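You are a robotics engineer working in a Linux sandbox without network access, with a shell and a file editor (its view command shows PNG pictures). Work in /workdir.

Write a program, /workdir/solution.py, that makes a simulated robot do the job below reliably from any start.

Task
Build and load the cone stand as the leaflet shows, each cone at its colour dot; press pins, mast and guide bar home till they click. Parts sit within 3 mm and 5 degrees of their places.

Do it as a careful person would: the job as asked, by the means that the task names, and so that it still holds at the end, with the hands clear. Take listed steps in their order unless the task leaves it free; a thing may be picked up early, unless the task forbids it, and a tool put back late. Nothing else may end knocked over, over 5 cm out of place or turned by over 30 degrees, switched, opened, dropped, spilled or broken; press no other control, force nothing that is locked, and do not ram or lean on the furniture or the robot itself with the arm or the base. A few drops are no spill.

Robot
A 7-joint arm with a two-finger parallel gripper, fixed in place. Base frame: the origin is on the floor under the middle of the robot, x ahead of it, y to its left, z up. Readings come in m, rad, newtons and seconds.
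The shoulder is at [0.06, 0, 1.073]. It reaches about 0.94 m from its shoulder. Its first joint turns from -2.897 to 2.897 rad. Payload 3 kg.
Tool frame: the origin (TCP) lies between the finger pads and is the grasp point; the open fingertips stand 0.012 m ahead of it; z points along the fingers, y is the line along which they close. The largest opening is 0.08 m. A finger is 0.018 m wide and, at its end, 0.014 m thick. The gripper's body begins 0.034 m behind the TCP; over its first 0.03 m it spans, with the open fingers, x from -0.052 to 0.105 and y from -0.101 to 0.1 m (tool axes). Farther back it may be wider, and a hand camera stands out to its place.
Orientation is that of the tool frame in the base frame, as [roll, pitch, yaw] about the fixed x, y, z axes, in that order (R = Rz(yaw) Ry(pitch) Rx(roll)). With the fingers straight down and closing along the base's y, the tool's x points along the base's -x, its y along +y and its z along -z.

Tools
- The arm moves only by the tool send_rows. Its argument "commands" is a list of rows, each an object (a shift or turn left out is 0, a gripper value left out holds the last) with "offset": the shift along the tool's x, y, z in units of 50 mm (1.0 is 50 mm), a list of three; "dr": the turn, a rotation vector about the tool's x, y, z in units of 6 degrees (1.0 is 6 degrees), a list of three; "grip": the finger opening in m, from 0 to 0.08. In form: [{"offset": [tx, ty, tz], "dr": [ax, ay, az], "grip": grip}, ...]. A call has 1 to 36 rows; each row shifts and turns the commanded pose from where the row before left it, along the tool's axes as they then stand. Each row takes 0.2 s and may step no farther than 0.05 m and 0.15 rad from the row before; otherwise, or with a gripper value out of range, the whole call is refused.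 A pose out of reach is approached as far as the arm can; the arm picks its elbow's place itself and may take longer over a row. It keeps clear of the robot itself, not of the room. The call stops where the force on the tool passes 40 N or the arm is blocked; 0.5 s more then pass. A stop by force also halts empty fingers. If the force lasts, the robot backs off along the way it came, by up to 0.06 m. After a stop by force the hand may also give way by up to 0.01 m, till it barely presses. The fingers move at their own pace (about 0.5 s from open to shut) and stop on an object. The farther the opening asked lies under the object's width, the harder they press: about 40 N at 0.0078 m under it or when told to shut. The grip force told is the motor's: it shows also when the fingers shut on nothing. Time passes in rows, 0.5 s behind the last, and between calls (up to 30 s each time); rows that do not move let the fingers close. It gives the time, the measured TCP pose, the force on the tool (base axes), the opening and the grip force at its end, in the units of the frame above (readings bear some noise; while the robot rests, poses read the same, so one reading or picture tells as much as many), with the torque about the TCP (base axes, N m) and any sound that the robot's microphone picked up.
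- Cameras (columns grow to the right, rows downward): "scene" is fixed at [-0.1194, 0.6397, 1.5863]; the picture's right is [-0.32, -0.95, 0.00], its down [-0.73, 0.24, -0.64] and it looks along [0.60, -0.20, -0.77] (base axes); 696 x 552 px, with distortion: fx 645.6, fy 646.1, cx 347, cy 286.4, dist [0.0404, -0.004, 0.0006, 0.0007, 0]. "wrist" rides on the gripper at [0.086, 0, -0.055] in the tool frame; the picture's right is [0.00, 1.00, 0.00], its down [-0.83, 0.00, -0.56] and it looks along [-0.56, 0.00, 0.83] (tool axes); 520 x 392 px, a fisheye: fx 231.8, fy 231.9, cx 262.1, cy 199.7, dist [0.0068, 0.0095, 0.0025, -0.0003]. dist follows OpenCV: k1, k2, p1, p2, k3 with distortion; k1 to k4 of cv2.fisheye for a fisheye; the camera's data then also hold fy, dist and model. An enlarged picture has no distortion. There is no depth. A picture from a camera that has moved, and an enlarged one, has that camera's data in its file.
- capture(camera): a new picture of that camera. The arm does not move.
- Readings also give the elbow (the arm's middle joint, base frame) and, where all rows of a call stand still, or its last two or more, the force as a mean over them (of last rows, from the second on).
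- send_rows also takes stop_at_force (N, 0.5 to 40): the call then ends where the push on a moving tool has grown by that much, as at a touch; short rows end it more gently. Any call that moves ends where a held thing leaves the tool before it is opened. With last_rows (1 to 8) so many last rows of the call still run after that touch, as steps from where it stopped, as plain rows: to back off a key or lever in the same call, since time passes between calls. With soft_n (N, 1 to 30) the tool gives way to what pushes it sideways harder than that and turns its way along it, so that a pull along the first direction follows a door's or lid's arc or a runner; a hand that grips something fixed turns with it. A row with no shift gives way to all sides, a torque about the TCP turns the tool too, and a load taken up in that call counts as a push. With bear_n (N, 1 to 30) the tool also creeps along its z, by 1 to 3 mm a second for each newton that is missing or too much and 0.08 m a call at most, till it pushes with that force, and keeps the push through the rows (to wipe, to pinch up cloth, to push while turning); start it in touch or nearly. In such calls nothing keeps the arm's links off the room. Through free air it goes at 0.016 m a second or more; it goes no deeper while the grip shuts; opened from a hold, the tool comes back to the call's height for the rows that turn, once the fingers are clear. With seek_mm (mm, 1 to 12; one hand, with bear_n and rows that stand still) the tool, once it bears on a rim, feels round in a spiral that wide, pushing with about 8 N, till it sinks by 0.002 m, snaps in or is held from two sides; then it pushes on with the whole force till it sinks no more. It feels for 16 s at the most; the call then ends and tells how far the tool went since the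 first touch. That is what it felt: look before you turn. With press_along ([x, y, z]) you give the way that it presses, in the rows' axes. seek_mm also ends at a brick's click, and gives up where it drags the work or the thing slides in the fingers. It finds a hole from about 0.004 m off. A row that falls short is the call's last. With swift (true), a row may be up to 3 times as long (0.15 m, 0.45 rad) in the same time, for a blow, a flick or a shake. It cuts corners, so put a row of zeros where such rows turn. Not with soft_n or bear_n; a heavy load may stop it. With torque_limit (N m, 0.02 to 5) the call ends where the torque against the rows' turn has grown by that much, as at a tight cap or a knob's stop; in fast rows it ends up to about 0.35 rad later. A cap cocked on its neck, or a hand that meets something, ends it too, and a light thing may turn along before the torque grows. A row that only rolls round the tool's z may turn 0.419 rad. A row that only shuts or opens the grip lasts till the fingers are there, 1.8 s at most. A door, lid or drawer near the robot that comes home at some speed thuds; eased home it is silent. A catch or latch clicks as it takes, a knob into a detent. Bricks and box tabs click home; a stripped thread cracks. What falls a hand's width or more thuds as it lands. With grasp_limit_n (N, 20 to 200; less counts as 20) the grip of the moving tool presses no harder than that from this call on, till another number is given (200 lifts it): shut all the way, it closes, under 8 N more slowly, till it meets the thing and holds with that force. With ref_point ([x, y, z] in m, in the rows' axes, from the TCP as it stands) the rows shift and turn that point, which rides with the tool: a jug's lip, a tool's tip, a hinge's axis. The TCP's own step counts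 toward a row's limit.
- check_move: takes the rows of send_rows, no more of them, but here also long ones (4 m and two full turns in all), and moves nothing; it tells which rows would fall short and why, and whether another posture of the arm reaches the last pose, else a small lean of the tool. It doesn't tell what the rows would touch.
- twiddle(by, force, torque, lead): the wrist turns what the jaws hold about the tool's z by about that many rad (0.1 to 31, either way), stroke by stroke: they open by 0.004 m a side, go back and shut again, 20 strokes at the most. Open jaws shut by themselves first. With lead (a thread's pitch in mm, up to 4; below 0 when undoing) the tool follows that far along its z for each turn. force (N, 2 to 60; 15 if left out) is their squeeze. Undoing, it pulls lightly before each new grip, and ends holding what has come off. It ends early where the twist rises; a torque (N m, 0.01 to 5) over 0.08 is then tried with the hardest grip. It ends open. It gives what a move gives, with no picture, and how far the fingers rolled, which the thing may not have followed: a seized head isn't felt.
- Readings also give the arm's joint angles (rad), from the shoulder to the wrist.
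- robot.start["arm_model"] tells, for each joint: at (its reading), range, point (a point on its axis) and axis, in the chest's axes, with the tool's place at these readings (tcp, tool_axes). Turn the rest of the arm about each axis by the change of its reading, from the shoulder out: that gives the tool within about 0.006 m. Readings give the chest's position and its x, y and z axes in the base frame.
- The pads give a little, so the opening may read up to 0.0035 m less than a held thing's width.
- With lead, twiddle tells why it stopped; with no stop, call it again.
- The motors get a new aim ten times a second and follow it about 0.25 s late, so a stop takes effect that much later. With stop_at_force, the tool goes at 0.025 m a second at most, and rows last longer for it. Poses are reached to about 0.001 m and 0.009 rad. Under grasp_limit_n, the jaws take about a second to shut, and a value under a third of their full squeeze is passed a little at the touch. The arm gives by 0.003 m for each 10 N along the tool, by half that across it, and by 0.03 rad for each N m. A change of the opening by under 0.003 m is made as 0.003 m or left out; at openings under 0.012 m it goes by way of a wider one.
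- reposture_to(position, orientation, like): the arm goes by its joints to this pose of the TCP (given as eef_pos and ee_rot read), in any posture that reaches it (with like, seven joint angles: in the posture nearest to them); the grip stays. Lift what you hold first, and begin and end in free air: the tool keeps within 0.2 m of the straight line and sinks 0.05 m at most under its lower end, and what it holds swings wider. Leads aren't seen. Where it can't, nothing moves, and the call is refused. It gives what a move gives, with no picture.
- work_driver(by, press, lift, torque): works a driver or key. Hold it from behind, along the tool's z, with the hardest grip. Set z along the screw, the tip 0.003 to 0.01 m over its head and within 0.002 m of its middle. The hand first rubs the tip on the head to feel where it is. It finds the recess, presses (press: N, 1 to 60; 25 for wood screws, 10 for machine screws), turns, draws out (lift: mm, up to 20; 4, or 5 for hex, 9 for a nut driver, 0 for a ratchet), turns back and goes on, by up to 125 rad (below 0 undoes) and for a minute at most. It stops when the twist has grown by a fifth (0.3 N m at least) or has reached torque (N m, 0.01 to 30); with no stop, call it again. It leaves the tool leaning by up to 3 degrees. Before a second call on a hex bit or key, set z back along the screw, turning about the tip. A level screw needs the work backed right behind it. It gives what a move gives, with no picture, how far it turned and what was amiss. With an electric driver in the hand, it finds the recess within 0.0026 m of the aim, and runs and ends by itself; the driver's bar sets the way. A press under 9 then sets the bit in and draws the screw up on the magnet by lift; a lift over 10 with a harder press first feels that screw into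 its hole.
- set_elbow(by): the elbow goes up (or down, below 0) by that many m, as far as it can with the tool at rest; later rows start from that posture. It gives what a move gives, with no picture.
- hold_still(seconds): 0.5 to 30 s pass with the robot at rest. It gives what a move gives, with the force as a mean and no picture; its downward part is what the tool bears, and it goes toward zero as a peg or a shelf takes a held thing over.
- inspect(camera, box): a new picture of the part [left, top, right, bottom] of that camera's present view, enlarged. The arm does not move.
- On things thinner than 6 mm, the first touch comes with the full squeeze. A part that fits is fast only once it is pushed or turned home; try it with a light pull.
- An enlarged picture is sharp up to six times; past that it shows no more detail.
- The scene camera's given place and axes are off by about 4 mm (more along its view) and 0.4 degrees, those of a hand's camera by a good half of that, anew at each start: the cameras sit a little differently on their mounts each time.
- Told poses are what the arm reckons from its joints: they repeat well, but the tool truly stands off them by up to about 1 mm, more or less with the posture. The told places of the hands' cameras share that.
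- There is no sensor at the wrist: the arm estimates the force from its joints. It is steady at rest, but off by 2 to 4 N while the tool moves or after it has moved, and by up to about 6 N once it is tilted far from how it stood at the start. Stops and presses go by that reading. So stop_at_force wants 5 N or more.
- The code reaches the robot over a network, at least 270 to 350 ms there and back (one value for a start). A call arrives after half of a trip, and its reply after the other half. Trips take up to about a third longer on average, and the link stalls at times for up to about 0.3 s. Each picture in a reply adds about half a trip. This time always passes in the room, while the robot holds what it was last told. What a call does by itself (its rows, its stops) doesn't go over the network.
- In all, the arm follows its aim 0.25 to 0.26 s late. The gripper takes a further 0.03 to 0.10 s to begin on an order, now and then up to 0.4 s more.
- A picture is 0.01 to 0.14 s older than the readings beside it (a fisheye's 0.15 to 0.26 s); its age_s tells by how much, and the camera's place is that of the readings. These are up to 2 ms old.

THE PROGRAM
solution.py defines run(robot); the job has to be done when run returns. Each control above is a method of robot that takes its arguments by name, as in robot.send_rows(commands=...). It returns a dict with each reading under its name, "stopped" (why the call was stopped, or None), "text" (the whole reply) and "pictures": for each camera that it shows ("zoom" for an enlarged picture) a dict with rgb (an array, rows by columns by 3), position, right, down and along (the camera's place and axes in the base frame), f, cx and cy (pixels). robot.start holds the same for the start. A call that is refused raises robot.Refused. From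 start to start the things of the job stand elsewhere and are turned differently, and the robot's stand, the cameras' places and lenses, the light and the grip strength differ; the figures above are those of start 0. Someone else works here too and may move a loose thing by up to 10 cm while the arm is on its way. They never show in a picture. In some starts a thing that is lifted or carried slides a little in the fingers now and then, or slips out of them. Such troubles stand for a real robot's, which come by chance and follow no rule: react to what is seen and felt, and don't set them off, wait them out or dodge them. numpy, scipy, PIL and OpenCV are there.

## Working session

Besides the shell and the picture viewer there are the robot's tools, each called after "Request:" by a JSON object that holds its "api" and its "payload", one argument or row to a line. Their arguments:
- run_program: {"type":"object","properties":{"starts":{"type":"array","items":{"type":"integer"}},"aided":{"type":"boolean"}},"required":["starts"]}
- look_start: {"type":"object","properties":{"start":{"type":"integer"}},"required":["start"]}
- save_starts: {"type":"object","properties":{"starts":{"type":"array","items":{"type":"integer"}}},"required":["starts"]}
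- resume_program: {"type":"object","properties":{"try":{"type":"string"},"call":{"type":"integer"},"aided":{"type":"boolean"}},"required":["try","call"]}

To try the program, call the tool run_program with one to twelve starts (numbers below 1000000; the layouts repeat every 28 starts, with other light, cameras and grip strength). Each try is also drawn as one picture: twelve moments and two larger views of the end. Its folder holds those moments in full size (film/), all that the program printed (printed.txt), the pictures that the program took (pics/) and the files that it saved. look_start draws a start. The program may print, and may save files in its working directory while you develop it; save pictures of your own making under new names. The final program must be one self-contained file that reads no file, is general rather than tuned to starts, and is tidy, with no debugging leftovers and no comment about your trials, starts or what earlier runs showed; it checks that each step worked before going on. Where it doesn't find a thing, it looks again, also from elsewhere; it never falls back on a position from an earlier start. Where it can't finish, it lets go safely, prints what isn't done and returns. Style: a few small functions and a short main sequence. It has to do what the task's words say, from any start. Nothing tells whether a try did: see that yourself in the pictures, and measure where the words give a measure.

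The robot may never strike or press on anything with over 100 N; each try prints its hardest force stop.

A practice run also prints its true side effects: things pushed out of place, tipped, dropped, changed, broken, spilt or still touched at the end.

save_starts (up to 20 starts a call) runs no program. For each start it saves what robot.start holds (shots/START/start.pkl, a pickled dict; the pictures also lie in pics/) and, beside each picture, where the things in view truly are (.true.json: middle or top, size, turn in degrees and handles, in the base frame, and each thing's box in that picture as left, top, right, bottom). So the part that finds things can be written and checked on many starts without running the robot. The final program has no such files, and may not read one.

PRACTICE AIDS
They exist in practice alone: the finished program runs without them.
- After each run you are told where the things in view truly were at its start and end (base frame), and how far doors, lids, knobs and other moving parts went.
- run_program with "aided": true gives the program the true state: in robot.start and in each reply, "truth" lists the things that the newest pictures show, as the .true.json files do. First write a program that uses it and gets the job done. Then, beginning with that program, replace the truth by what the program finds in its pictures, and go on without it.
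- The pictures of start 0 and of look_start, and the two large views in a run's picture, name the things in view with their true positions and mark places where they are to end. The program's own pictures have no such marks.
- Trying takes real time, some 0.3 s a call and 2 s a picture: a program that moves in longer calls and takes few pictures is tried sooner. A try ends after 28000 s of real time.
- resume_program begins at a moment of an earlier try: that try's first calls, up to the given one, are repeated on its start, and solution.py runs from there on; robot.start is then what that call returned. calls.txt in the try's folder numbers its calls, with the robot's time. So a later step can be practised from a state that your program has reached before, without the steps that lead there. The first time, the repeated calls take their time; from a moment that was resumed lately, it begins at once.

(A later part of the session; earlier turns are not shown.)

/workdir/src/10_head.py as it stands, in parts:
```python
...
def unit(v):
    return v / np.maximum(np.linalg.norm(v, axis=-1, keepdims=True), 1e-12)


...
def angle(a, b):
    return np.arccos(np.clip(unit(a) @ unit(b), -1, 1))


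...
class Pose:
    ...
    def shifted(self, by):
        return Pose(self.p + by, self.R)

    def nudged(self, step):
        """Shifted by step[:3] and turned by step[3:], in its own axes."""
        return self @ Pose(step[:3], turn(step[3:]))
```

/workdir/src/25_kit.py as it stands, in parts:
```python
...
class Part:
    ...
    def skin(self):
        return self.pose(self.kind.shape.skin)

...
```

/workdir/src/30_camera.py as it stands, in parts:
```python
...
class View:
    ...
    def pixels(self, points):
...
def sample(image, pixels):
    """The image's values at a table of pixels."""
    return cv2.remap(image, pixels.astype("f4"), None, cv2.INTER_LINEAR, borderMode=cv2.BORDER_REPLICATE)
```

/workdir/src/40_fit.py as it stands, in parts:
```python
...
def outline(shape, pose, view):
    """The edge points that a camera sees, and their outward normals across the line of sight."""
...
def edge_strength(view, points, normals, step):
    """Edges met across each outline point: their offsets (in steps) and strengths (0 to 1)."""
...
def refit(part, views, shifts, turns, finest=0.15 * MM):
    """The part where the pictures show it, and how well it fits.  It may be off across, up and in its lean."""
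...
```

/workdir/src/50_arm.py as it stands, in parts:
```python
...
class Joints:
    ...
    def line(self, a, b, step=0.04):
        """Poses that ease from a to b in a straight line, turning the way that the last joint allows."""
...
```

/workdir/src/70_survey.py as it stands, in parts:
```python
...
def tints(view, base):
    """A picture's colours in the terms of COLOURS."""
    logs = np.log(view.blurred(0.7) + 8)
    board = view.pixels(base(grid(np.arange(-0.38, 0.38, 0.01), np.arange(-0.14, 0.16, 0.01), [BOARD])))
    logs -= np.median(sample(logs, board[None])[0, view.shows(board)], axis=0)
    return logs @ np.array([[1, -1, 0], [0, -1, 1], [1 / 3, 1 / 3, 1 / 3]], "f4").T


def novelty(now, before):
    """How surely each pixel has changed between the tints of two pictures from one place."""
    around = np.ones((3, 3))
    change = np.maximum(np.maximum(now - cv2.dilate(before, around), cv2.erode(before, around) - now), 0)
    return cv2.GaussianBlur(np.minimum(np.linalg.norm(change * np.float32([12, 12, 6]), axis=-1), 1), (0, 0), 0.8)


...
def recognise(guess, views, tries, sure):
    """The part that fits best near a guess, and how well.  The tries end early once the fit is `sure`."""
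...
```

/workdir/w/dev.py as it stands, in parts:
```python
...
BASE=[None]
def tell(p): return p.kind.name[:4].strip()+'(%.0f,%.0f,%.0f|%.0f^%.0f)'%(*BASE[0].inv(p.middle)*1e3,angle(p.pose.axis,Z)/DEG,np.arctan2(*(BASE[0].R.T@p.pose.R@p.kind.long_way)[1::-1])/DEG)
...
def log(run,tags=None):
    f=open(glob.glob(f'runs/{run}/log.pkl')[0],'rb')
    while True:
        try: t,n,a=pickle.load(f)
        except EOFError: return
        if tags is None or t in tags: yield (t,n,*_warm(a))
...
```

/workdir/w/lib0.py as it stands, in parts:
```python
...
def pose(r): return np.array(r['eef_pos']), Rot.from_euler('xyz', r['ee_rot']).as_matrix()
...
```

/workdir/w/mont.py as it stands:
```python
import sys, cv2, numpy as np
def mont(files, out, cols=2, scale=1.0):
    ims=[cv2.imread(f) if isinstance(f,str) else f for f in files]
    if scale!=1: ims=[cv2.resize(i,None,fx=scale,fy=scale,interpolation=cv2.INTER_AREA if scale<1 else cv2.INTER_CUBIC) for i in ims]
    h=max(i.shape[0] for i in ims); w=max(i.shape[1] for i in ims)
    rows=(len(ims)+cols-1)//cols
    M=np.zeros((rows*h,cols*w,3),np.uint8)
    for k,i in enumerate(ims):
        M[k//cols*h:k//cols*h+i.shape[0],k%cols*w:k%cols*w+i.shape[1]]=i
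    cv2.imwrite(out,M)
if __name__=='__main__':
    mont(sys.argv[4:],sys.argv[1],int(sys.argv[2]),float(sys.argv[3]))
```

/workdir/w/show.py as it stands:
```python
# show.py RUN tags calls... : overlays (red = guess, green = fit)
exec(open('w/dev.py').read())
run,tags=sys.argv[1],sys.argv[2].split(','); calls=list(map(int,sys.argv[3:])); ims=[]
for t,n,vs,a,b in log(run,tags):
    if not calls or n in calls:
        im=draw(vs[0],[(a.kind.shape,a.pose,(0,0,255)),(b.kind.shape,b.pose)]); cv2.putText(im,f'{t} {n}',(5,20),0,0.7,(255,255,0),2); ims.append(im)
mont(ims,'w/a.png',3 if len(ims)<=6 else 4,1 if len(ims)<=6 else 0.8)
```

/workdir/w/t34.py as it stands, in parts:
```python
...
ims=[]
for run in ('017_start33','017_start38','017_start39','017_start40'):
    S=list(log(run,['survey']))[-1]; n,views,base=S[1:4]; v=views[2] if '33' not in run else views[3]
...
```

View /workdir/w/a.png

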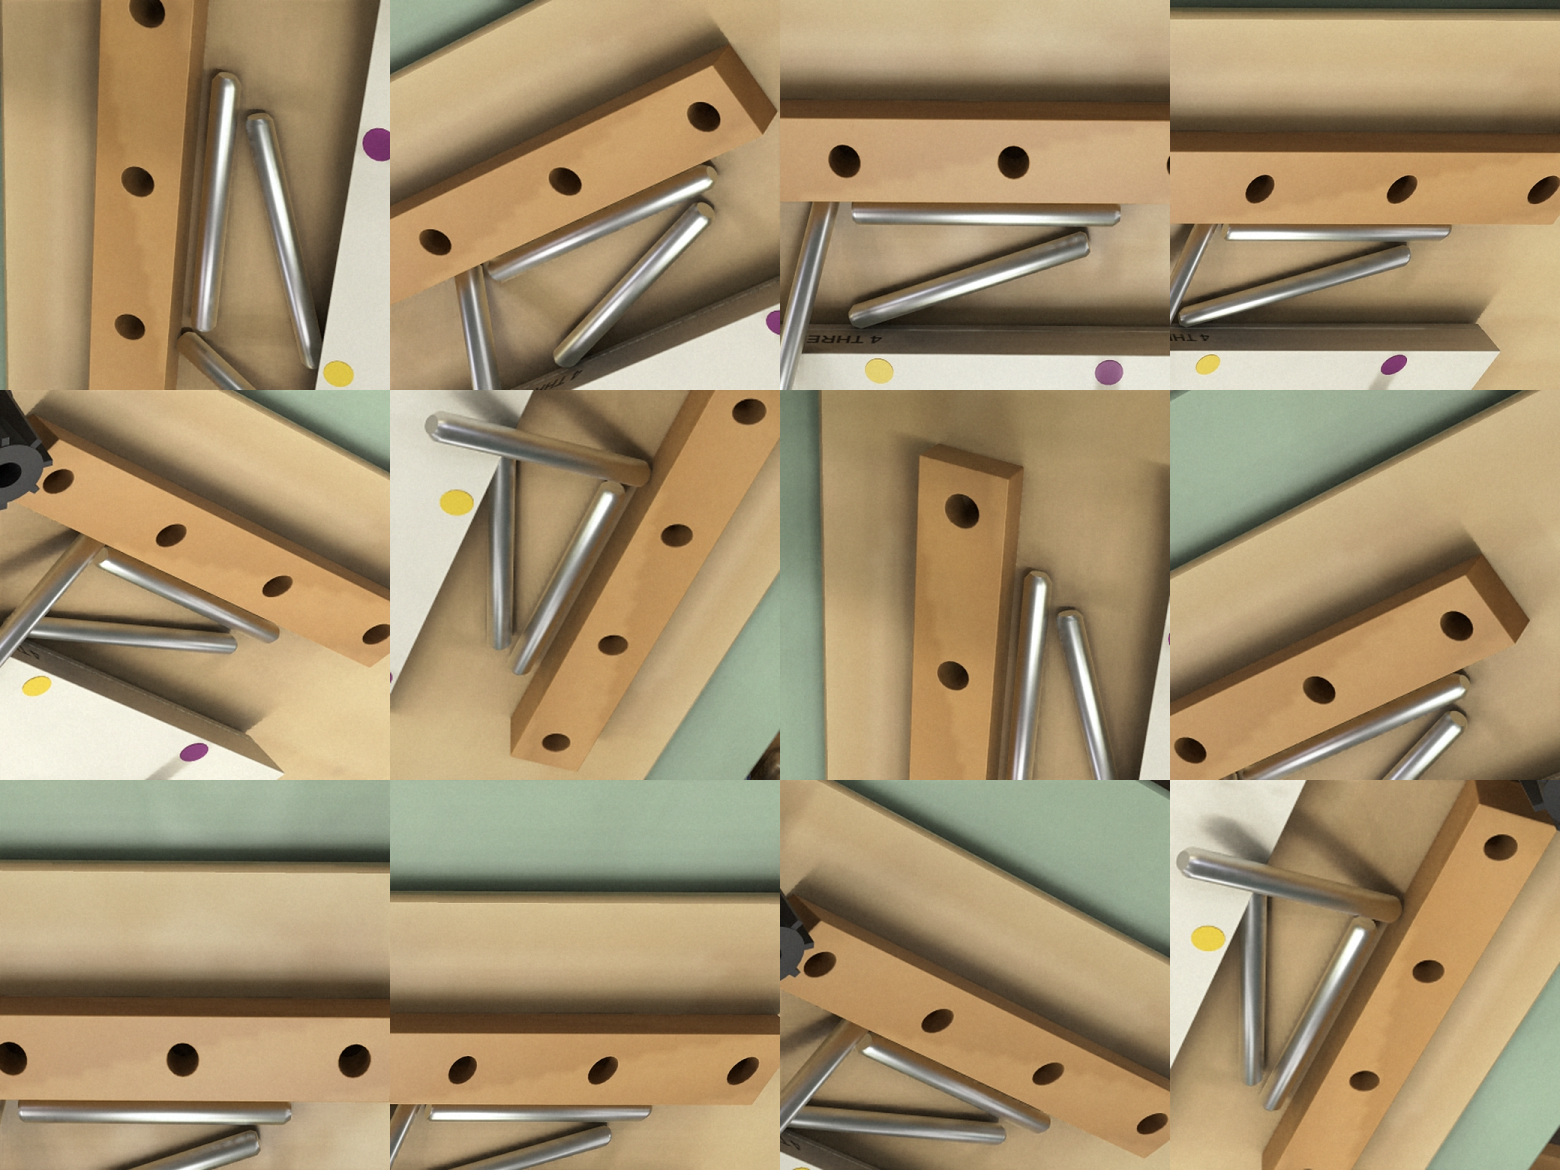

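```bash
cd /workdir && cat > w/nov.py <<'E'
exec(open('w/dev.py').read())
out=[]
for run in sys.argv[1:]:
    first=None
    for t,n,*a in log(run,['survey','close']):
        if t=='survey':
            views,base=a[:2]; BASE[0]=base
            T=[tints(v,base) for v in views]
            if first is None: first=T
            N=[novelty(x,y) for x,y in zip(T,first)]
        else:
            print('==',run,n)
            for g,vs in zip(*a):
                p,q=recognise(g,vs,30,0.8*g.kind.clear)
                if q<0.2: continue
                sk=p.skin[::5]; c=p.skin.mean(0)
                vals=[]
                for v,im in zip(views,N):
                    px=v.pixels(sk); vals.append(sample(im,px[None])[0].mean())
                print('  ',tell(p),f'q {q:.2f} nov',np.round(vals,2),f'{np.mean(vals):.2f}',flush=True)
E
python w/nov.py 017_start38 > /tmp/n38.txt & python w/nov.py 017_start33 017_start39 > /tmp/n33.txt; wait; cat /tmp/n38.txt /tmp/n33.txt
```

```text
== 017_start38 66
   pin(20,-104,34|9^-31) q 0.26 nov [0.56 0.5  0.39 0.64 0.53 0.26] 0.48
   pin(-137,-18,30|138^42) q 0.25 nov [0.12 0.04 0.3  0.05 0.04 0.14] 0.12
   pin(-76,-85,-18|89^-179) q 0.32 nov [0.92 0.41 0.36 0.44 0.29 0.82] 0.54
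   pin(190,-147,-34|89^178) q 0.23 nov [0.01 0.05 0.28 0.9  0.29 0.07] 0.27
== 017_start38 116
   pin(-119,-35,4|90^-98) q 0.64 nov [0.73 0.69 0.64 0.56 0.47 0.65] 0.62
   pin(-102,-28,-38|32^-135) q 0.30 nov [0.69 0.57 0.34 0.66 0.09 0.05] 0.40
== 017_start38 183
   pin(-35,-101,20|0^-7) q 0.69 nov [0.19 0.14 0.21 0.48 0.21 0.09] 0.22
   pin(-77,-45,-1|91^0) q 0.46 nov [0.29 0.22 0.6  0.67 0.44 0.38] 0.43
   pin(-76,-45,-1|89^1) q 0.48 nov [0.28 0.22 0.61 0.69 0.45 0.38] 0.44
== 017_start38 275
   pin(-40,5,40|7^104) q 0.26 nov [0.13 0.04 0.28 0.04 0.13 0.28] 0.15
   pin(-122,-35,4|90^-111) q 0.64 nov [0.83 0.82 0.7  0.54 0.61 0.77] 0.71
   pin(-89,-106,-56|90^0) q 0.27 nov [0.56 0.12 0.69 0.11 0.26 0.57] 0.38
   pin(-122,-35,4|90^-111) q 0.63 nov [0.83 0.82 0.7  0.54 0.61 0.77] 0.71
   pin(-23,-106,-56|91^-0) q 0.24 nov [0.64 0.12 0.67 0.15 0.31 0.22] 0.35
== 017_start38 325
   pin(-122,-34,4|90^-111) q 0.63 nov [0.82 0.82 0.66 0.55 0.59 0.77] 0.70
   pin(-37,-1,39|177^148) q 0.25 nov [0.14 0.04 0.26 0.17 0.03 0.23] 0.15
   pin(-122,-34,4|90^-111) q 0.62 nov [0.82 0.82 0.67 0.55 0.6  0.77] 0.70
   pin(-13,-51,-1|65^70) q 0.56 nov [0.86 0.7  0.7  0.75 0.79 0.88] 0.78
== 017_start38 375
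   pin(-116,-44,-8|75^91) q 0.29 nov [0.44 0.3  0.32 0.48 0.26 0.26] 0.34
   pin(-40,5,41|8^102) q 0.27 nov [0.1  0.11 0.18 0.28 0.07 0.22] 0.16
   pin(-70,-58,-18|90^19) q 0.50 nov [0.93 0.97 0.91 0.92 0.95 0.95] 0.94
   pin(-56,-45,-1|90^179) q 0.42 nov [0.58 0.5  0.44 0.91 0.49 0.62] 0.59
== 017_start38 437
   pin(-76,-82,-17|90^180) q 0.47 nov [0.97 0.82 0.87 0.81 0.8  0.96] 0.87
   pin(-90,-106,-55|90^0) q 0.27 nov [0.6  0.12 0.64 0.14 0.47 0.71] 0.45
   pin(-69,-58,-18|90^18) q 0.50 nov [0.92 0.97 0.91 0.91 0.93 0.94] 0.93
   pin(-76,-81,-18|90^180) q 0.48 nov [0.96 0.83 0.87 0.82 0.79 0.96] 0.87
   pin(-70,-58,-18|90^19) q 0.49 nov [0.91 0.97 0.92 0.91 0.94 0.95] 0.93
   pin(-82,-74,-43|58^-169) q 0.31 nov [0.95 0.88 0.76 0.65 0.85 0.72] 0.80
   pin(-76,-83,-10|100^3) q 0.45 nov [0.95 0.81 0.86 0.81 0.75 0.81] 0.83
== 017_start33 102
   pin(-135,-101,21|0^-91) q 0.70 nov [0.14 0.15 0.08 0.04 0.06 0.02] 0.08
   pin(27,-11,37|25^-136) q 0.22 nov [0.1  0.03 0.03 0.04 0.2  0.06] 0.08
   pin(517,142,65|73^-158) q 0.25 nov [0.12 0.29 0.04 0.59 0.85 0.04] 0.32
   pin(594,449,54|80^-148) q 0.27 nov [0.11 0.04 0.22 0.75 0.64 0.6 ] 0.39
== 017_start33 170
   pin(131,6,37|22^21) q 0.25 nov [0.27 0.05 0.03 0.05 0.03 0.02] 0.07
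   pin(73,-78,-20|91^39) q 0.47 nov [0.9  0.9  0.87 0.74 0.72 0.89] 0.83
   pin(65,-45,-1|89^0) q 0.39 nov [0.41 0.16 0.22 0.27 0.09 0.17] 0.22
== 017_start33 208
   pin(74,-78,-21|91^-141) q 0.48 nov [0.87 0.87 0.88 0.76 0.77 0.88] 0.84
   pin(73,-78,-21|91^-141) q 0.47 nov [0.87 0.87 0.89 0.77 0.77 0.88] 0.84
   pin(90,-45,-0|91^-179) q 0.42 nov [0.33 0.24 0.22 0.32 0.1  0.28] 0.25
== 017_start33 246
   pin(74,-78,-21|90^-141) q 0.47 nov [0.88 0.88 0.88 0.77 0.72 0.9 ] 0.84
   pin(74,-78,-20|91^-141) q 0.47 nov [0.88 0.88 0.87 0.76 0.71 0.89] 0.83
   pin(90,-45,-1|90^-180) q 0.41 nov [0.4  0.17 0.25 0.15 0.13 0.28] 0.23
== 017_start33 284
   pin(73,-76,-18|89^-141) q 0.48 nov [0.86 0.87 0.91 0.76 0.72 0.87] 0.83
   pin(73,-78,-20|91^38) q 0.47 nov [0.84 0.86 0.9  0.74 0.72 0.87] 0.82
   pin(90,-45,-0|89^-180) q 0.42 nov [0.32 0.44 0.67 0.19 0.13 0.24] 0.33
== 017_start39 68
   pin(27,-96,32|19^22) q 0.23 nov [0.14 0.42 0.38 0.24 0.31 0.42] 0.32
   pin(-117,1,38|1^95) q 0.77 nov [0.75 0.75 0.79 0.72 0.76 0.71] 0.75
   pin(-117,1,38|1^93) q 0.77 nov [0.74 0.75 0.79 0.72 0.77 0.7 ] 0.74
   pin(-117,-0,2|1^66) q 0.34 nov [0.5  0.57 0.74 0.52 0.45 0.42] 0.53
== 017_start39 157
   pin(-36,-113,18|162^35) q 0.21 nov [0.54 0.65 0.68 0.45 0.39 0.18] 0.48
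   pin(4,-0,16|111^-1) q 0.59 nov [0.75 0.72 0.79 0.77 0.76 0.8 ] 0.77
   pin(4,-0,16|69^179) q 0.63 nov [0.75 0.73 0.79 0.77 0.76 0.81] 0.77
== 017_start39 229
   pin(-135,-102,21|0^-3) q 0.67 nov [0.12 0.23 0.21 0.04 0.29 0.16] 0.17
   pin(36,4,41|8^134) q 0.23 nov [0.11 0.26 0.1  0.13 0.25 0.83] 0.28
   pin(4,1,16|69^180) q 0.62 nov [0.72 0.78 0.79 0.76 0.84 0.79] 0.78
   pin(572,272,-22|101^19) q 0.24 nov [0.31 0.03 0.65 0.24 0.11 0.02] 0.23
== 017_start39 303
   pin(36,4,40|8^136) q 0.23 nov [0.28 0.15 0.17 0.39 0.27 0.89] 0.36
   pin(-151,-55,-20|91^-40) q 0.53 nov [0.99 0.93 0.96 0.85 0.73 0.74] 0.87
   pin(114,-42,-7|81^-176) q 0.36 nov [0.11 0.37 0.7  0.6  0.11 0.31] 0.37
== 017_start39 355
   pin(18,-3,4|90^169) q 0.64 nov [0.82 0.81 0.78 0.85 0.87 0.87] 0.83
   pin(18,-4,4|90^168) q 0.58 nov [0.82 0.82 0.79 0.86 0.88 0.87] 0.84
   pin(17,-5,2|92^-11) q 0.55 nov [0.89 0.91 0.92 0.94 0.92 0.83] 0.90
== 017_start39 439
   pin(-150,-55,-20|92^-40) q 0.52 nov [0.99 0.94 0.97 0.84 0.7  0.67] 0.85
   pin(-150,-55,-19|93^-40) q 0.53 nov [0.99 0.94 0.97 0.84 0.7  0.67] 0.85
   pin(-150,-55,-19|91^-40) q 0.54 nov [0.99 0.94 0.97 0.85 0.71 0.66] 0.85
== 017_start39 479
   pin(-150,-55,-20|90^-40) q 0.54 nov [0.98 0.95 0.98 0.86 0.72 0.71] 0.87
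   pin(-150,-55,-19|92^-40) q 0.53 nov [0.99 0.96 0.98 0.86 0.71 0.71] 0.87
   pin(-127,-74,-20|91^142) q 0.36 nov [0.78 0.84 0.79 0.76 0.89 0.63] 0.78
== 017_start39 519
   pin(-150,-56,-20|90^-39) q 0.53 nov [0.98 0.92 0.97 0.86 0.71 0.6 ] 0.84
   pin(-150,-55,-19|92^-41) q 0.54 nov [0.99 0.95 0.97 0.85 0.7  0.6 ] 0.84
   pin(-150,-55,-19|92^-40) q 0.53 nov [0.99 0.94 0.97 0.85 0.7  0.61] 0.84
== 017_start39 559
   pin(-150,-55,-19|92^-40) q 0.53 nov [0.99 0.96 0.97 0.85 0.71 0.6 ] 0.85
   pin(-150,-55,-19|92^-40) q 0.53 nov [0.99 0.96 0.97 0.85 0.71 0.6 ] 0.84
   pin(-150,-55,-20|92^-40) q 0.54 nov [0.99 0.96 0.97 0.85 0.71 0.6 ] 0.85
```

```bash
cd /workdir && sed -n 1,62p runs/017_start41/notes.txt | cut -c1-170 | grep -v "press" | tail -42; python w/show.py 017_start41 hand 78 80 85 87 92 94 96; grep -h " down " runs/017*/notes.txt runs/016*/notes.txt | awk '$5=="0.0"{print $3}' | sort -n | tr '\n' ' '
```

```text
[39] pick q 0.63 [-0.5  1.   0.3] 0.8879
[42] grip 0.0078 35.6 [ 0.6 -0.1 -0.1]
[44] hand q 0.71 0.71 [ 0.5 -0.1 -0.3] [ 0.7  0.1 -0.3] [-0.1  0.2  0. ] 0.0078 36.3
[49] down 3.2 of 0.0 [-0.3  0.2] [2.3, 0.2, -3.2] False 90 1
[52]   HEARD snap
[56] check q 0.71 [-0.2  1.1  0.5] [ 0.  -0.8 57.3]
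[56] PICK pin(-85,-102,21|0^-42) cost 0.80 rise 0 93 0
[58] pick q 0.71 [-0.6  1.1  0.2] 0.8962
[61] grip 0.008 35.9 [-0.1 -0.5  0.3]
[63] hand q 0.71 0.71 [ 0.6 -0.1  0.1] [ 1.3 -0.1  0.1] [-0.   0.5 -0. ] 0.008 36.1
[65]   HEARD snap
[65] down 1.6 of 0.0 [-0.4 -0.1] [0.9, 0.9, -7.4] True 90 0
[69] check q 0.73 [-0.2  1.3  1.1] [ 0.1 -0.1 57.3]
[69] PICK pin(-134,-102,21|0^135) cost 0.80 rise 0 105 0
[71] pick q 0.64 [-0.9  1.1  0.4] 0.7061
[74] grip 0.0077 36.2 [0.5 0.1 0.2]
[78] hand q 0.49 0.49 [ 1.8 -0.1  4.6] [-2.5 -0.1  4.5] [ 0.  -3.2 -0. ] 0.0077 35.6
[83] down 10.6 of 0.0 [ 0.8 -0.1] [1.2, 0.0, 0.3] False 75 4
[87] hand q 0.50 0.51 [ 0.6  0.  -0.5] [ 0.9  0.  -0.5] [0.  0.3 0. ] 0.0077 36.2
[92] down 11.3 of 0.0 [0.5 0.2] [0.7, 0.4, 1.1] False 75 4
[96] hand q 0.51 0.51 [ 0.2 -0.1  0.1] [ 1.1 -0.1  0.1] [-0.   0.6 -0. ] 0.0077 36.2
[98] down 11.4 of 0.0 [-0.4  0.2] [2.1, -0.5, 1.4] False 75 3
[98] TROUBLE it does not go in
[146] found 
      pin(-134,-102,21|0^135) -> pin(-135,-101,21|0^87) 0.69 
      pin(117,0,27|0^-0) -> pin(110,5,40|13^148) 0.21 
      pin(451,104,0|137^71) -> pin(449,112,-5|47^-123) 0.21 
      pin(601,131,-33|75^-166) -> pin(598,135,-32|80^-171) 0.30
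[146] PICK pin(-135,-101,21|0^87) cost 0.80 rise 0 102 0
[148] pick q 0.66 [-0.3  0.1  0.3] 0.7546
[151] grip 0.0078 35.9 [ 0.1  0.4 -0.1]
[153] hand q 0.62 0.62 [-0.1 -0.1  0. ] [ 0.4 -0.1  0. ] [-0.   0.4  0. ] 0.0078 36.1
[156] down 3.7 of 0.0 [0.3 0.1] [1.4, 1.1, -0.8] False 75 0
[160]   HEARD snap
[164] check q 0.69 [0.2 0.9 0.3] [-0.1 -0.4 57.3]
[164] PICK felt(328,38,-11|0^144) cost 0.68 rise 0 54 0
[166] pick q 0.69 [-0.6  1.5  0.1] 0.1038
[169] grip 0.0477 3.8 [ 0.2  0.3 -0.3]
[171] hand q 0.60 0.60 [ 2.4 -0.1  3. ] [ 2.3 -0.1  3. ] [ 0.  -0.4 -0. ] 0.0474 3.3
[173] down 69.3 of 31.3 [-0.2  0.9] [2.2, 1.3, -0.3] False 120 1
[175] hand q 0.56 0.56 [-0.4  0.  -2.6] [ 0.8 -0.  -2.6] [ 0.1  5.9 -0. ] 0.0474 3.2
[177] down 58.2 of 28.3 [-0.3  0.9] [2.1, 0.1, -0.2] False 120 5
-1.6 -1.4 -1.4 -1.3 -1.3 -1.1 -1.1 -1.0 -1.0 -0.8 -0.7 -0.6 -0.6 -0.5 -0.4 -0.2 -0.2 -0.1 0.0 0.3 0.4 0.7 0.8 1.0 1.3 1.4 1.5 1.5 1.6 1.6 1.6 1.6 1.7 1.7 1.7 1.7 1.7 1.8 1.9 2.0 2.0 2.0 2.1 2.3 2.4 2.4 2.5 2.5 2.6 2.7 2.9 3.2 3.2 3.2 3.3 3.6 3.6 3.6 3.6 3.6 3.7 3.7 3.7 3.8 3.9 4.0 4.0 4.3 4.3 5.2 8.3 10.6 11.3 11.4 22.1 22.2 22.6 22.7 22.7 22.8 22.9 23.2 23.2 23.4 23.5 23.5 23.5 23.6 23.6 
```

View /workdir/w/a.png

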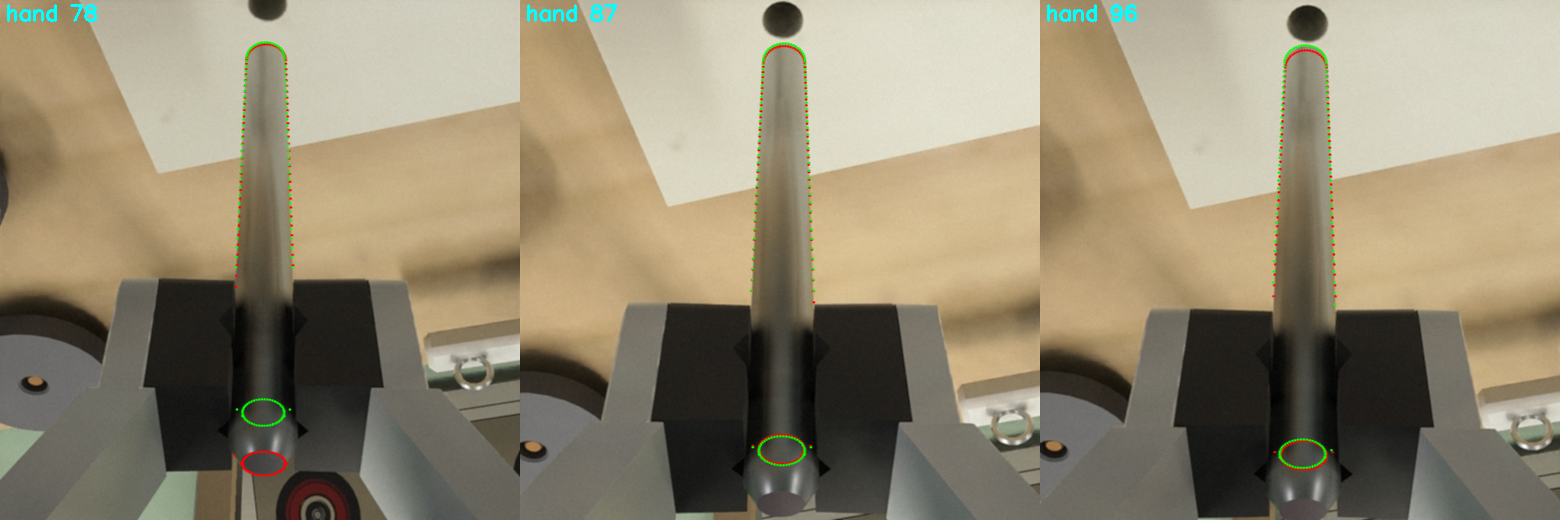

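```bash
cd /workdir && cat > /tmp/a.py <<'E'
exec(open('w/dev.py').read())
ims=[]
for run,calls in [('017_start40',(171,172,185,186,231,232,247,248)),('017_start39',(357,358,373,374))]:
  for t,n,vs,a,b in log(run,['pick']):
    if b.kind is PIN and b.lying and len(ims)<8:
        v=vs[0]
        for z in (0.004,0.081):
            # rectified view of an end: plane through the axis facing the camera
            c=b.pose(Z*z); ax=b.pose.axis; side=unit(np.cross(ax,v.pose.p-c))
            s,t_=np.meshgrid(np.linspace(-8,8,400)*MM,np.linspace(10,-10,500)*MM)
            im=sample(v.rgb,v.pixels(c+s[...,None]*side+t_[...,None]*ax))[...,::-1].copy()
            for k in range(-10,11): cv2.line(im,(0,int(250-25*k)),(14 if k%5 else 30,int(250-25*k)),(0,0,255),1)
            cv2.putText(im,f'{n} z={z*1e3:.0f} {angle(ax,v.pose.p-c)/DEG:.0f}',(40,20),0,0.6,(255,0,0),2)
            ims.append(im)
mont(ims,'w/a.png',4,1)
E
python /tmp/a.py
```

```text
(no output)
```

View /workdir/w/a.png

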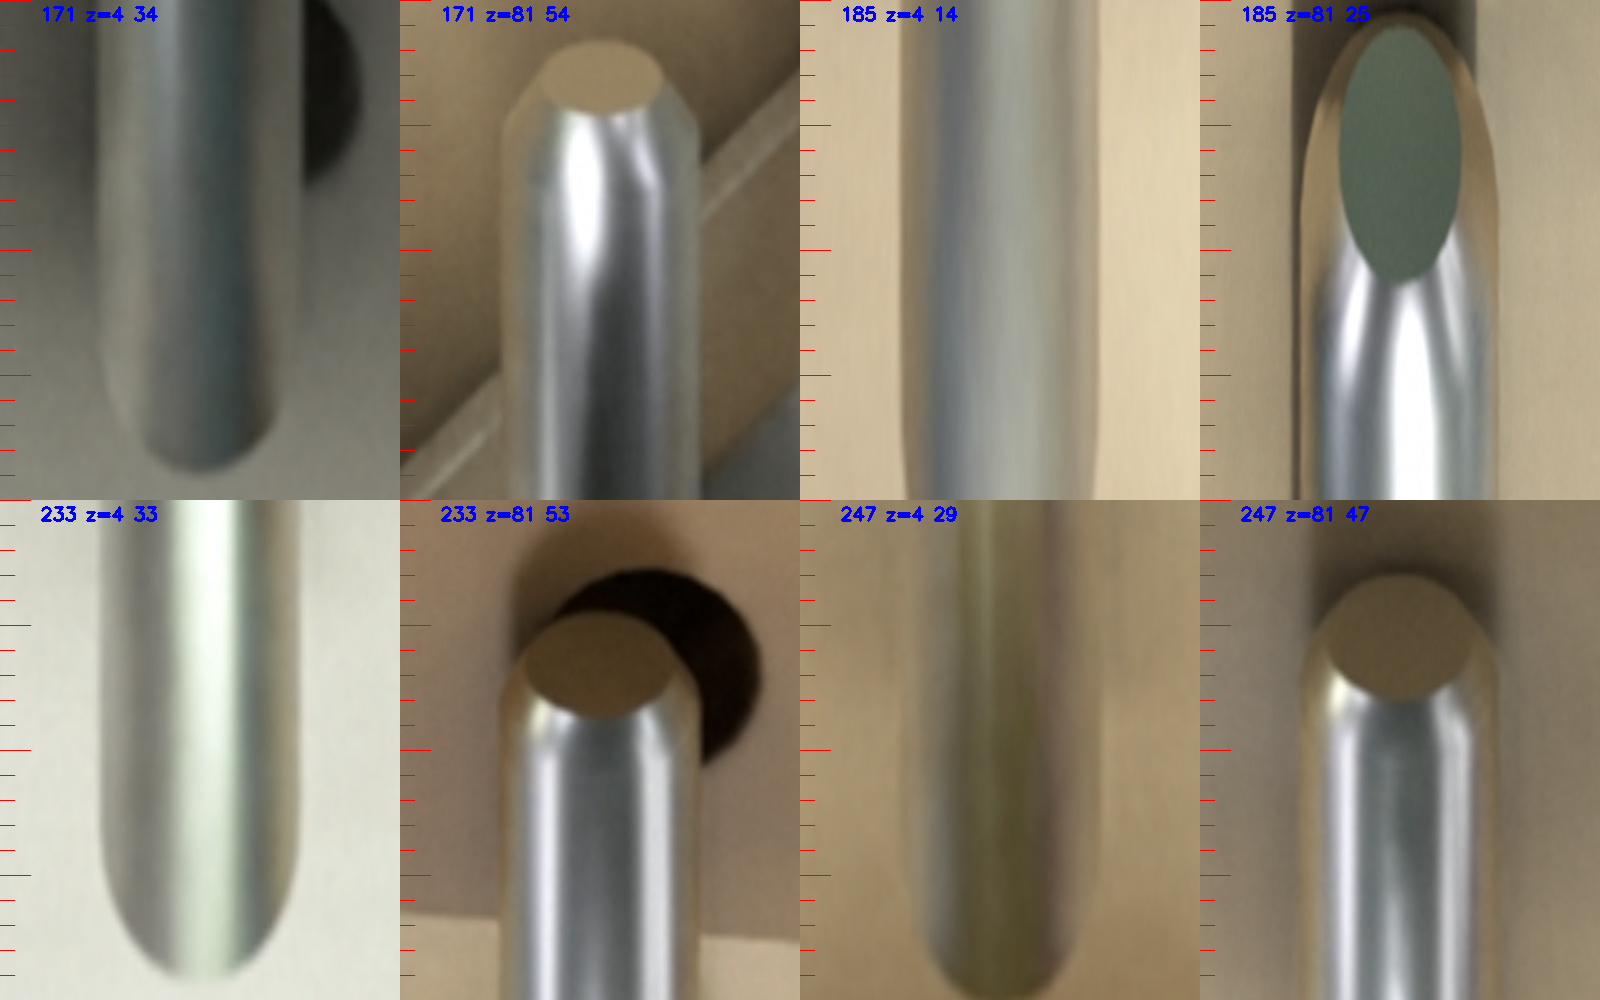

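```bash
cd /workdir && cat > /tmp/a.py <<'E'
exec(open('w/dev.py').read())
for run in ['017_start40','017_start39','017_start38','017_start41']:
  for t,n,vs,a,b in log(run,['pick','hand']):
    if b.kind is PIN:
        qs=[]
        for p in (b,b.flipped):
            best=max((refit(Part(PIN,p.pose.shifted(p.pose.axis*s*MM)),vs,(1,1),(1,1)) for s in (-3,0,3)),key=lambda x:x[1])
            # ends only
            sh=PIN.shape; m=(sh.at[:,2]<0.0001)|(sh.at[:,2]>0.0849); ends=Shape(sh.skin,*(c[m] for c in sh[1:]))
            tot=[]
            for v in vs:
                at,nr=outline(ends,best[0].pose,v)
                o,s=edge_strength(v,at,nr,0.1*MM); tot.append((s*np.exp(-0.5*(o/2)**2)).max(1).sum())
            qs+=[best[1],sum(tot)]
        print(run[-2:],t,n,'lying' if b.lying else 'up',np.round(qs,2),'' if qs[0]>qs[2] else 'FLIPq','' if qs[1]>qs[3] else 'FLIPe')
E
python /tmp/a.py
```

```text
40 pick 20 up [ 0.7  34.91  0.46 11.59]  
40 hand 25 up [ 0.68 41.26  0.6  26.32]  
40 pick 38 up [ 0.72 39.76  0.46 12.41]  
40 hand 43 up [ 0.69 45.05  0.6  25.53]  
40 pick 57 up [ 0.68 38.75  0.44 15.27]  
40 pick 105 up [ 0.67 32.03  0.43 14.36]  
40 hand 110 up [ 0.67 44.92  0.56 26.16]  
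40 hand 114 up [ 0.67 45.69  0.55 23.71]  
40 hand 118 up [ 0.66 44.73  0.52 22.65]  
40 pick 171 lying [ 0.57 28.32  0.44 12.51]  
40 hand 178 lying [ 0.61 35.31  0.48 16.49]  
40 pick 185 lying [ 0.72 34.82  0.54 12.58]  
40 hand 191 up [ 0.7  45.92  0.55 26.05]  
40 pick 200 up [ 0.73 39.41  0.47 15.22]  
40 hand 205 up [ 0.66 45.28  0.58 25.12]  
40 pick 233 lying [ 0.52 15.72  0.57 33.89] FLIPq FLIPe
40 hand 240 lying [ 0.53 13.65  0.57 30.04] FLIPq FLIPe
40 pick 247 lying [ 0.34 13.98  0.37 26.8 ] FLIPq FLIPe
40 hand 254 lying [ 0.53 14.35  0.6  28.31] FLIPq FLIPe
40 pick 261 lying [ 0.35 13.72  0.39 27.67] FLIPq FLIPe
40 hand 268 lying [ 0.51 13.61  0.6  33.68] FLIPq FLIPe
40 pick 275 lying [ 0.27  7.79  0.32 21.78] FLIPq FLIPe
40 hand 282 lying [ 0.39  6.57  0.43 26.85] FLIPq FLIPe
40 pick 289 lying [ 0.32 14.09  0.36 27.27] FLIPq FLIPe
40 hand 296 lying [ 0.51 14.03  0.55 29.51] FLIPq FLIPe
40 pick 303 lying [ 0.28  7.71  0.31 20.67] FLIPq FLIPe
40 hand 310 lying [ 0.39  7.21  0.43 26.54] FLIPq FLIPe
40 pick 317 lying [ 0.34 13.66  0.38 26.91] FLIPq FLIPe
40 hand 324 lying [ 0.53 14.42  0.58 30.21] FLIPq FLIPe
40 pick 331 lying [ 0.36 13.7   0.4  27.75] FLIPq FLIPe
40 hand 338 lying [ 0.53 14.82  0.59 29.78] FLIPq FLIPe
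40 pick 345 lying [ 0.21 12.37  0.28 28.83] FLIPq FLIPe
39 pick 20 up [ 0.72 39.04  0.44 12.39]  
39 pick 70 up [ 0.74 38.96  0.56 14.95]  
39 hand 75 up [ 0.63 33.34  0.57 18.24]  
39 pick 89 up [ 0.7  33.28  0.46 15.27]  
39 hand 94 up [ 0.7  45.41  0.61 20.28]  
39 pick 107 up [ 0.71 33.86  0.45 10.44]  
39 pick 159 up [ 0.67 34.22  0.44 15.48]  
39 hand 164 up [ 0.67 44.31  0.59 17.15]  
39 hand 169 up [ 0.68 45.26  0.58 18.96]  
39 hand 176 up [ 0.66 45.86  0.59 25.35]  
39 pick 231 up [ 0.7  34.83  0.46 12.72]  
39 hand 236 up [ 0.68 45.43  0.57 19.82]  
39 hand 243 up [ 0.69 46.26  0.58 23.47]  
39 hand 248 up [ 0.68 46.62  0.56 21.27]  
39 pick 305 lying [ 0.45 14.25  0.45 23.5 ] FLIPq FLIPe
39 pick 358 lying [ 0.52 25.61  0.43 20.24]  
39 hand 366 lying [ 0.46 24.55  0.37 10.12]  
39 pick 374 lying [ 0.5  18.03  0.39 17.52]  
39 hand 380 up [ 0.54 28.68  0.57 25.69] FLIPq 
39 pick 387 up [ 0.75 43.68  0.49 15.58]  
39 hand 392 up [ 0.68 44.21  0.57 17.18]  
38 pick 20 up [ 0.73 40.86  0.46 12.07]  
38 pick 68 up [ 0.67 37.35  0.41 12.12]  
38 pick 118 up [ 0.7  34.05  0.47 10.11]  
38 hand 123 up [ 0.7  46.31  0.59 27.48]  
38 hand 127 up [ 0.7  46.14  0.58 26.85]  
38 hand 132 up [ 0.7  45.67  0.59 26.19]  
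38 pick 185 up [ 0.7  39.47  0.46 11.34]  
38 hand 190 up [ 0.7  46.04  0.58 23.74]  
38 hand 196 up [ 0.7  46.22  0.58 22.92]  
38 hand 200 up [ 0.69 45.59  0.6  23.98]  
38 pick 215 up [ 0.7  37.29  0.44 13.35]  
38 pick 277 lying [ 0.61  9.66  0.67 36.88] FLIPq FLIPe
38 pick 327 lying [ 0.59 10.34  0.64 33.03] FLIPq FLIPe
41 pick 22 up [ 0.69 40.63  0.43 12.56]  
41 hand 27 up [ 0.68 45.44  0.55 22.16]  
41 pick 39 up [ 0.64 28.92  0.42  8.39]  
41 hand 44 up [ 0.65 43.9   0.55 20.97]  
41 pick 58 up [ 0.7  40.18  0.46 13.58]  
41 hand 63 up [ 0.64 43.85  0.55 23.67]  
41 pick 71 up [ 0.65 33.83  0.4  14.86]  
41 hand 78 up [0.36 4.58 0.47 8.61] FLIPq FLIPe
41 hand 87 up [0.39 3.71 0.5  9.91] FLIPq FLIPe
41 hand 96 up [0.38 6.17 0.5  9.32] FLIPq FLIPe
41 pick 148 up [ 0.68 36.72  0.39 15.01]  
41 hand 153 up [ 0.53 23.02  0.48  7.66]  
```

```bash
cd /workdir && cat > /tmp/a.py <<'E'
exec(open('w/dev.py').read())
for run in sys.argv[1:]:
  for t,n,*a in log(run,['survey','close']):
    if t=='survey': BASE[0]=a[1]; continue
    for g,vs in zip(*a):
        if g.kind is not PIN: continue
        b,q=recognise(g,vs,30,0.8*g.kind.clear)
        if q<0.45: continue
        r=[]
        for fin in (0.4,0.15):
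          for p in (b,b.flipped):
            r.append(max((refit(Part(PIN,p.pose.shifted(p.pose.axis*s*MM)),vs,(1,1),(1,1),fin*MM) for s in (0,)),key=lambda x:x[1]))
        best=max(r[2:],key=lambda x:x[1])
        print(run[-2:],n,tell(b),np.round([x[1] for x in r],2),tell(best[0]),flush=True)
E
python /tmp/a.py 017_start40 017_start33 > /tmp/o1 & python /tmp/a.py 017_start39 017_start38 > /tmp/o2; wait; cat /tmp/o1 /tmp/o2
```

```text
40 103 pin(65,26,4|88^45) [0.64 0.6  0.47 0.38] pin(65,27,4|90^45)
40 103 pin(65,26,4|89^45) [0.63 0.65 0.47 0.46] pin(65,27,4|90^45)
40 169 pin(-137,-62,1|96^-85) [0.57 0.55 0.4  0.43] pin(-137,-62,1|84^95)
40 391 pin(-221,-78,-19|89^-90) [0.49 0.48 0.31 0.29] pin(-221,-78,-18|90^-90)
40 391 pin(-221,-78,-20|89^-90) [0.48 0.47 0.32 0.29] pin(-221,-78,-18|90^-90)
40 391 pin(-221,-78,-19|90^-90) [0.49 0.47 0.32 0.28] pin(-221,-78,-18|90^-90)
40 429 pin(-221,-78,-20|90^-90) [0.49 0.47 0.32 0.33] pin(-221,-78,-18|90^90)
40 429 pin(-221,-78,-20|91^-90) [0.47 0.46 0.3  0.29] pin(-221,-78,-20|90^-90)
33 102 pin(-135,-101,21|0^-91) [0.7  0.49 0.54 0.35] pin(-135,-101,21|0^-20)
33 170 pin(73,-78,-20|91^39) [0.47 0.45 0.29 0.28] pin(73,-78,-20|91^39)
33 208 pin(74,-78,-21|91^-141) [0.46 0.46 0.29 0.28] pin(73,-78,-21|91^-141)
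33 208 pin(73,-78,-21|91^-141) [0.46 0.46 0.3  0.29] pin(73,-78,-21|91^-141)
33 246 pin(74,-78,-21|90^-141) [0.46 0.47 0.3  0.3 ] pin(73,-78,-20|90^-141)
33 246 pin(74,-78,-20|91^-141) [0.46 0.47 0.3  0.3 ] pin(73,-78,-20|90^39)
33 284 pin(73,-76,-18|89^-141) [0.49 0.49 0.37 0.4 ] pin(73,-76,-18|90^39)
33 284 pin(73,-78,-20|91^38) [0.48 0.46 0.33 0.32] pin(73,-78,-20|91^39)
39 68 pin(-117,1,38|1^95) [0.77 0.58 0.68 0.46] pin(-117,1,38|1^98)
39 68 pin(-117,1,38|1^93) [0.77 0.59 0.69 0.46] pin(-117,1,38|1^96)
39 157 pin(4,-0,16|111^-1) [0.59 0.63 0.42 0.48] pin(4,-0,16|69^180)
39 157 pin(4,-0,16|69^179) [0.64 0.61 0.49 0.44] pin(4,-0,16|69^180)
39 229 pin(-135,-102,21|0^-3) [0.67 0.46 0.55 0.33] pin(-135,-102,21|0^36)
39 229 pin(4,1,16|69^180) [0.62 0.58 0.49 0.46] pin(4,1,16|69^180)
39 303 pin(-151,-55,-20|91^-40) [0.53 0.51 0.33 0.31] pin(-151,-55,-20|90^-40)
39 355 pin(18,-3,4|90^169) [0.65 0.63 0.54 0.49] pin(18,-3,4|90^168)
39 355 pin(18,-4,4|90^168) [0.65 0.62 0.53 0.48] pin(18,-3,4|90^169)
39 355 pin(17,-5,2|92^-11) [0.53 0.53 0.33 0.33] pin(18,-5,2|89^169)
39 439 pin(-150,-55,-20|92^-40) [0.52 0.5  0.33 0.3 ] pin(-150,-55,-19|92^-40)
39 439 pin(-150,-55,-19|93^-40) [0.52 0.51 0.32 0.3 ] pin(-150,-55,-19|92^-40)
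39 439 pin(-150,-55,-19|91^-40) [0.53 0.55 0.33 0.46] pin(-150,-54,-18|90^141)
39 479 pin(-150,-55,-20|90^-40) [0.53 0.51 0.34 0.32] pin(-151,-55,-20|90^-40)
39 479 pin(-150,-55,-19|92^-40) [0.52 0.51 0.32 0.31] pin(-150,-55,-19|92^-40)
39 519 pin(-150,-56,-20|90^-39) [0.51 0.5  0.29 0.29] pin(-151,-55,-20|91^-39)
39 519 pin(-150,-55,-19|92^-41) [0.53 0.52 0.33 0.31] pin(-150,-55,-19|92^-40)
39 519 pin(-150,-55,-19|92^-40) [0.52 0.52 0.33 0.32] pin(-150,-55,-19|92^-40)
39 559 pin(-150,-55,-19|92^-40) [0.53 0.51 0.33 0.31] pin(-150,-55,-19|91^-40)
39 559 pin(-150,-55,-19|92^-40) [0.53 0.51 0.33 0.31] pin(-150,-55,-19|92^-40)
39 559 pin(-150,-55,-20|92^-40) [0.53 0.52 0.33 0.33] pin(-150,-55,-19|91^-40)
38 116 pin(-119,-35,4|90^-98) [0.63 0.64 0.5  0.54] pin(-119,-35,4|90^82)
38 183 pin(-35,-101,20|0^-7) [0.69 0.47 0.59 0.36] pin(-35,-101,20|0^16)
38 183 pin(-77,-45,-1|91^0) [0.45 0.41 0.31 0.29] pin(-78,-45,-1|91^0)
38 183 pin(-76,-45,-1|89^1) [0.48 0.44 0.34 0.32] pin(-75,-45,-1|89^-0)
38 275 pin(-122,-35,4|90^-111) [0.64 0.64 0.51 0.54] pin(-122,-35,4|90^69)
38 275 pin(-122,-35,4|90^-111) [0.62 0.63 0.49 0.52] pin(-122,-35,4|90^69)
38 325 pin(-122,-34,4|90^-111) [0.63 0.62 0.48 0.52] pin(-122,-34,4|90^69)
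38 325 pin(-122,-34,4|90^-111) [0.62 0.62 0.47 0.5 ] pin(-122,-34,4|90^69)
38 325 pin(-13,-51,-1|65^70) [0.57 0.52 0.47 0.41] pin(-14,-51,-1|65^70)
38 375 pin(-70,-58,-18|90^19) [0.55 0.55 0.44 0.41] pin(-69,-58,-18|90^19)
38 437 pin(-76,-82,-17|90^180) [0.52 0.49 0.37 0.33] pin(-76,-81,-17|90^180)
38 437 pin(-69,-58,-18|90^18) [0.57 0.56 0.46 0.43] pin(-69,-58,-18|90^19)
38 437 pin(-76,-81,-18|90^180) [0.51 0.49 0.38 0.34] pin(-76,-81,-17|90^180)
38 437 pin(-70,-58,-18|90^19) [0.55 0.54 0.43 0.41] pin(-69,-58,-18|90^19)
```

```bash
cd /workdir && cat > /tmp/a.py <<'E'
exec(open('w/dev.py').read())
for run in sys.argv[1:]:
  for t,n,vs,a,b in log(run,['hand']):
    kind=a.kind; tool=vs[0].told@LENS.inv; sway=6 if kind.round else 2.5
    def near(pose,scale=1):
        turns=np.array((1.5, sway, 0) if kind.round else (0.3, sway, 0.5))
        return fit(kind.held or kind.shape, pose, vs, tool, np.array((1.5, 0.5, 2.5))*scale, turns*scale)
    t0=time.time()
    p0,q0=near(a.pose); p1,q1=near(a.pose,0.3); 
    rng=np.random.default_rng(0); best=max((p0,q0),(p1,q1),key=lambda x:x[1]); q2=best[1]
    for i in range(16):
        start=(best[0],a.pose)[i%2]
        j=tool.nudged(rng.normal(size=6)*np.r_[np.array((1.5,0.3,3))*MM,np.array((1,sway/2,0.3))*DEG])@tool.inv@start
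        best=max(best,near(j,0.5),key=lambda x:x[1])
    d=lambda p: np.round((tool.inv(p.p)-tool.inv(a.pose.p))*1e3,1)
    if best[1]>q0+0.04: print(run[-2:],n,kind.name,np.round([q0,q1,best[1]],2),d(p0),d(p1),d(best[0]),round(angle(best[0].axis,p0.axis)/DEG,1),round(time.time()-t0,1),flush=True)
E
python /tmp/a.py 017_start41 017_start39 017_start38 > /tmp/o1 & python /tmp/a.py 017_start36 017_start40 > /tmp/o2; wait; cat /tmp/o1 /tmp/o2
```

```text
41 78 pin [0.48 0.59 0.59] [-2.4 -0.1  4.3] [ 0.4 -0.1  0.1] [ 0.4 -0.1  0.1] 3.5 0.3
41 87 pin [0.51 0.51 0.64] [ 0.9  0.  -0.4] [ 0.7  0.  -0.1] [ 3.7  0.1 -4.8] 3.2 0.3
41 469 holder [0.36 0.44 0.47] [-1.4 -0.6  1.5] [-0.9 -0.2  1. ] [-0.1 -0.9  0.5] 1.6 0.7
41 482 holder [0.34 0.3  0.38] [ 0.5 -0.6 -3.3] [-1.2  0.1 -0.8] [-1.9 -0.6 -0.2] 0.9 0.6
41 662 guide bar [0.37 0.36 0.41] [0.5 0.3 0.1] [ 0.1  0.2 -0.3] [ 0.9 -0.3 -0.2] 1.3 1.4
39 366 pin [0.22 0.42 0.44] [-1.2 -0.6 -3.3] [-0.1 -0.3  0.4] [-2.4 -0.5  2.4] 1.9 0.2
36 673 red cone [0.52 0.58 0.62] [ 0.8 -0.1 -2.1] [ 2.  -0.1  0.2] [ 2.  -0.1  0.2] 0.3 0.6
36 690 mast [0.49 0.54 0.54] [6.  0.1 2.2] [-0.7 -0.1  0.2] [-0.7 -0.1  0.2] 2.7 3.0
36 699 mast [0.49 0.5  0.54] [-3.9  0.2 -1.5] [-1.9  0.1 -0.7] [-5.1  0.2 -2.8] 0.8 1.9
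40 178 pin [0.5  0.48 0.6 ] [ 0.3  0.  -0.4] [ 0.   0.  -0.4] [ 1.2  0.  -0.8] 2.0 0.4
```

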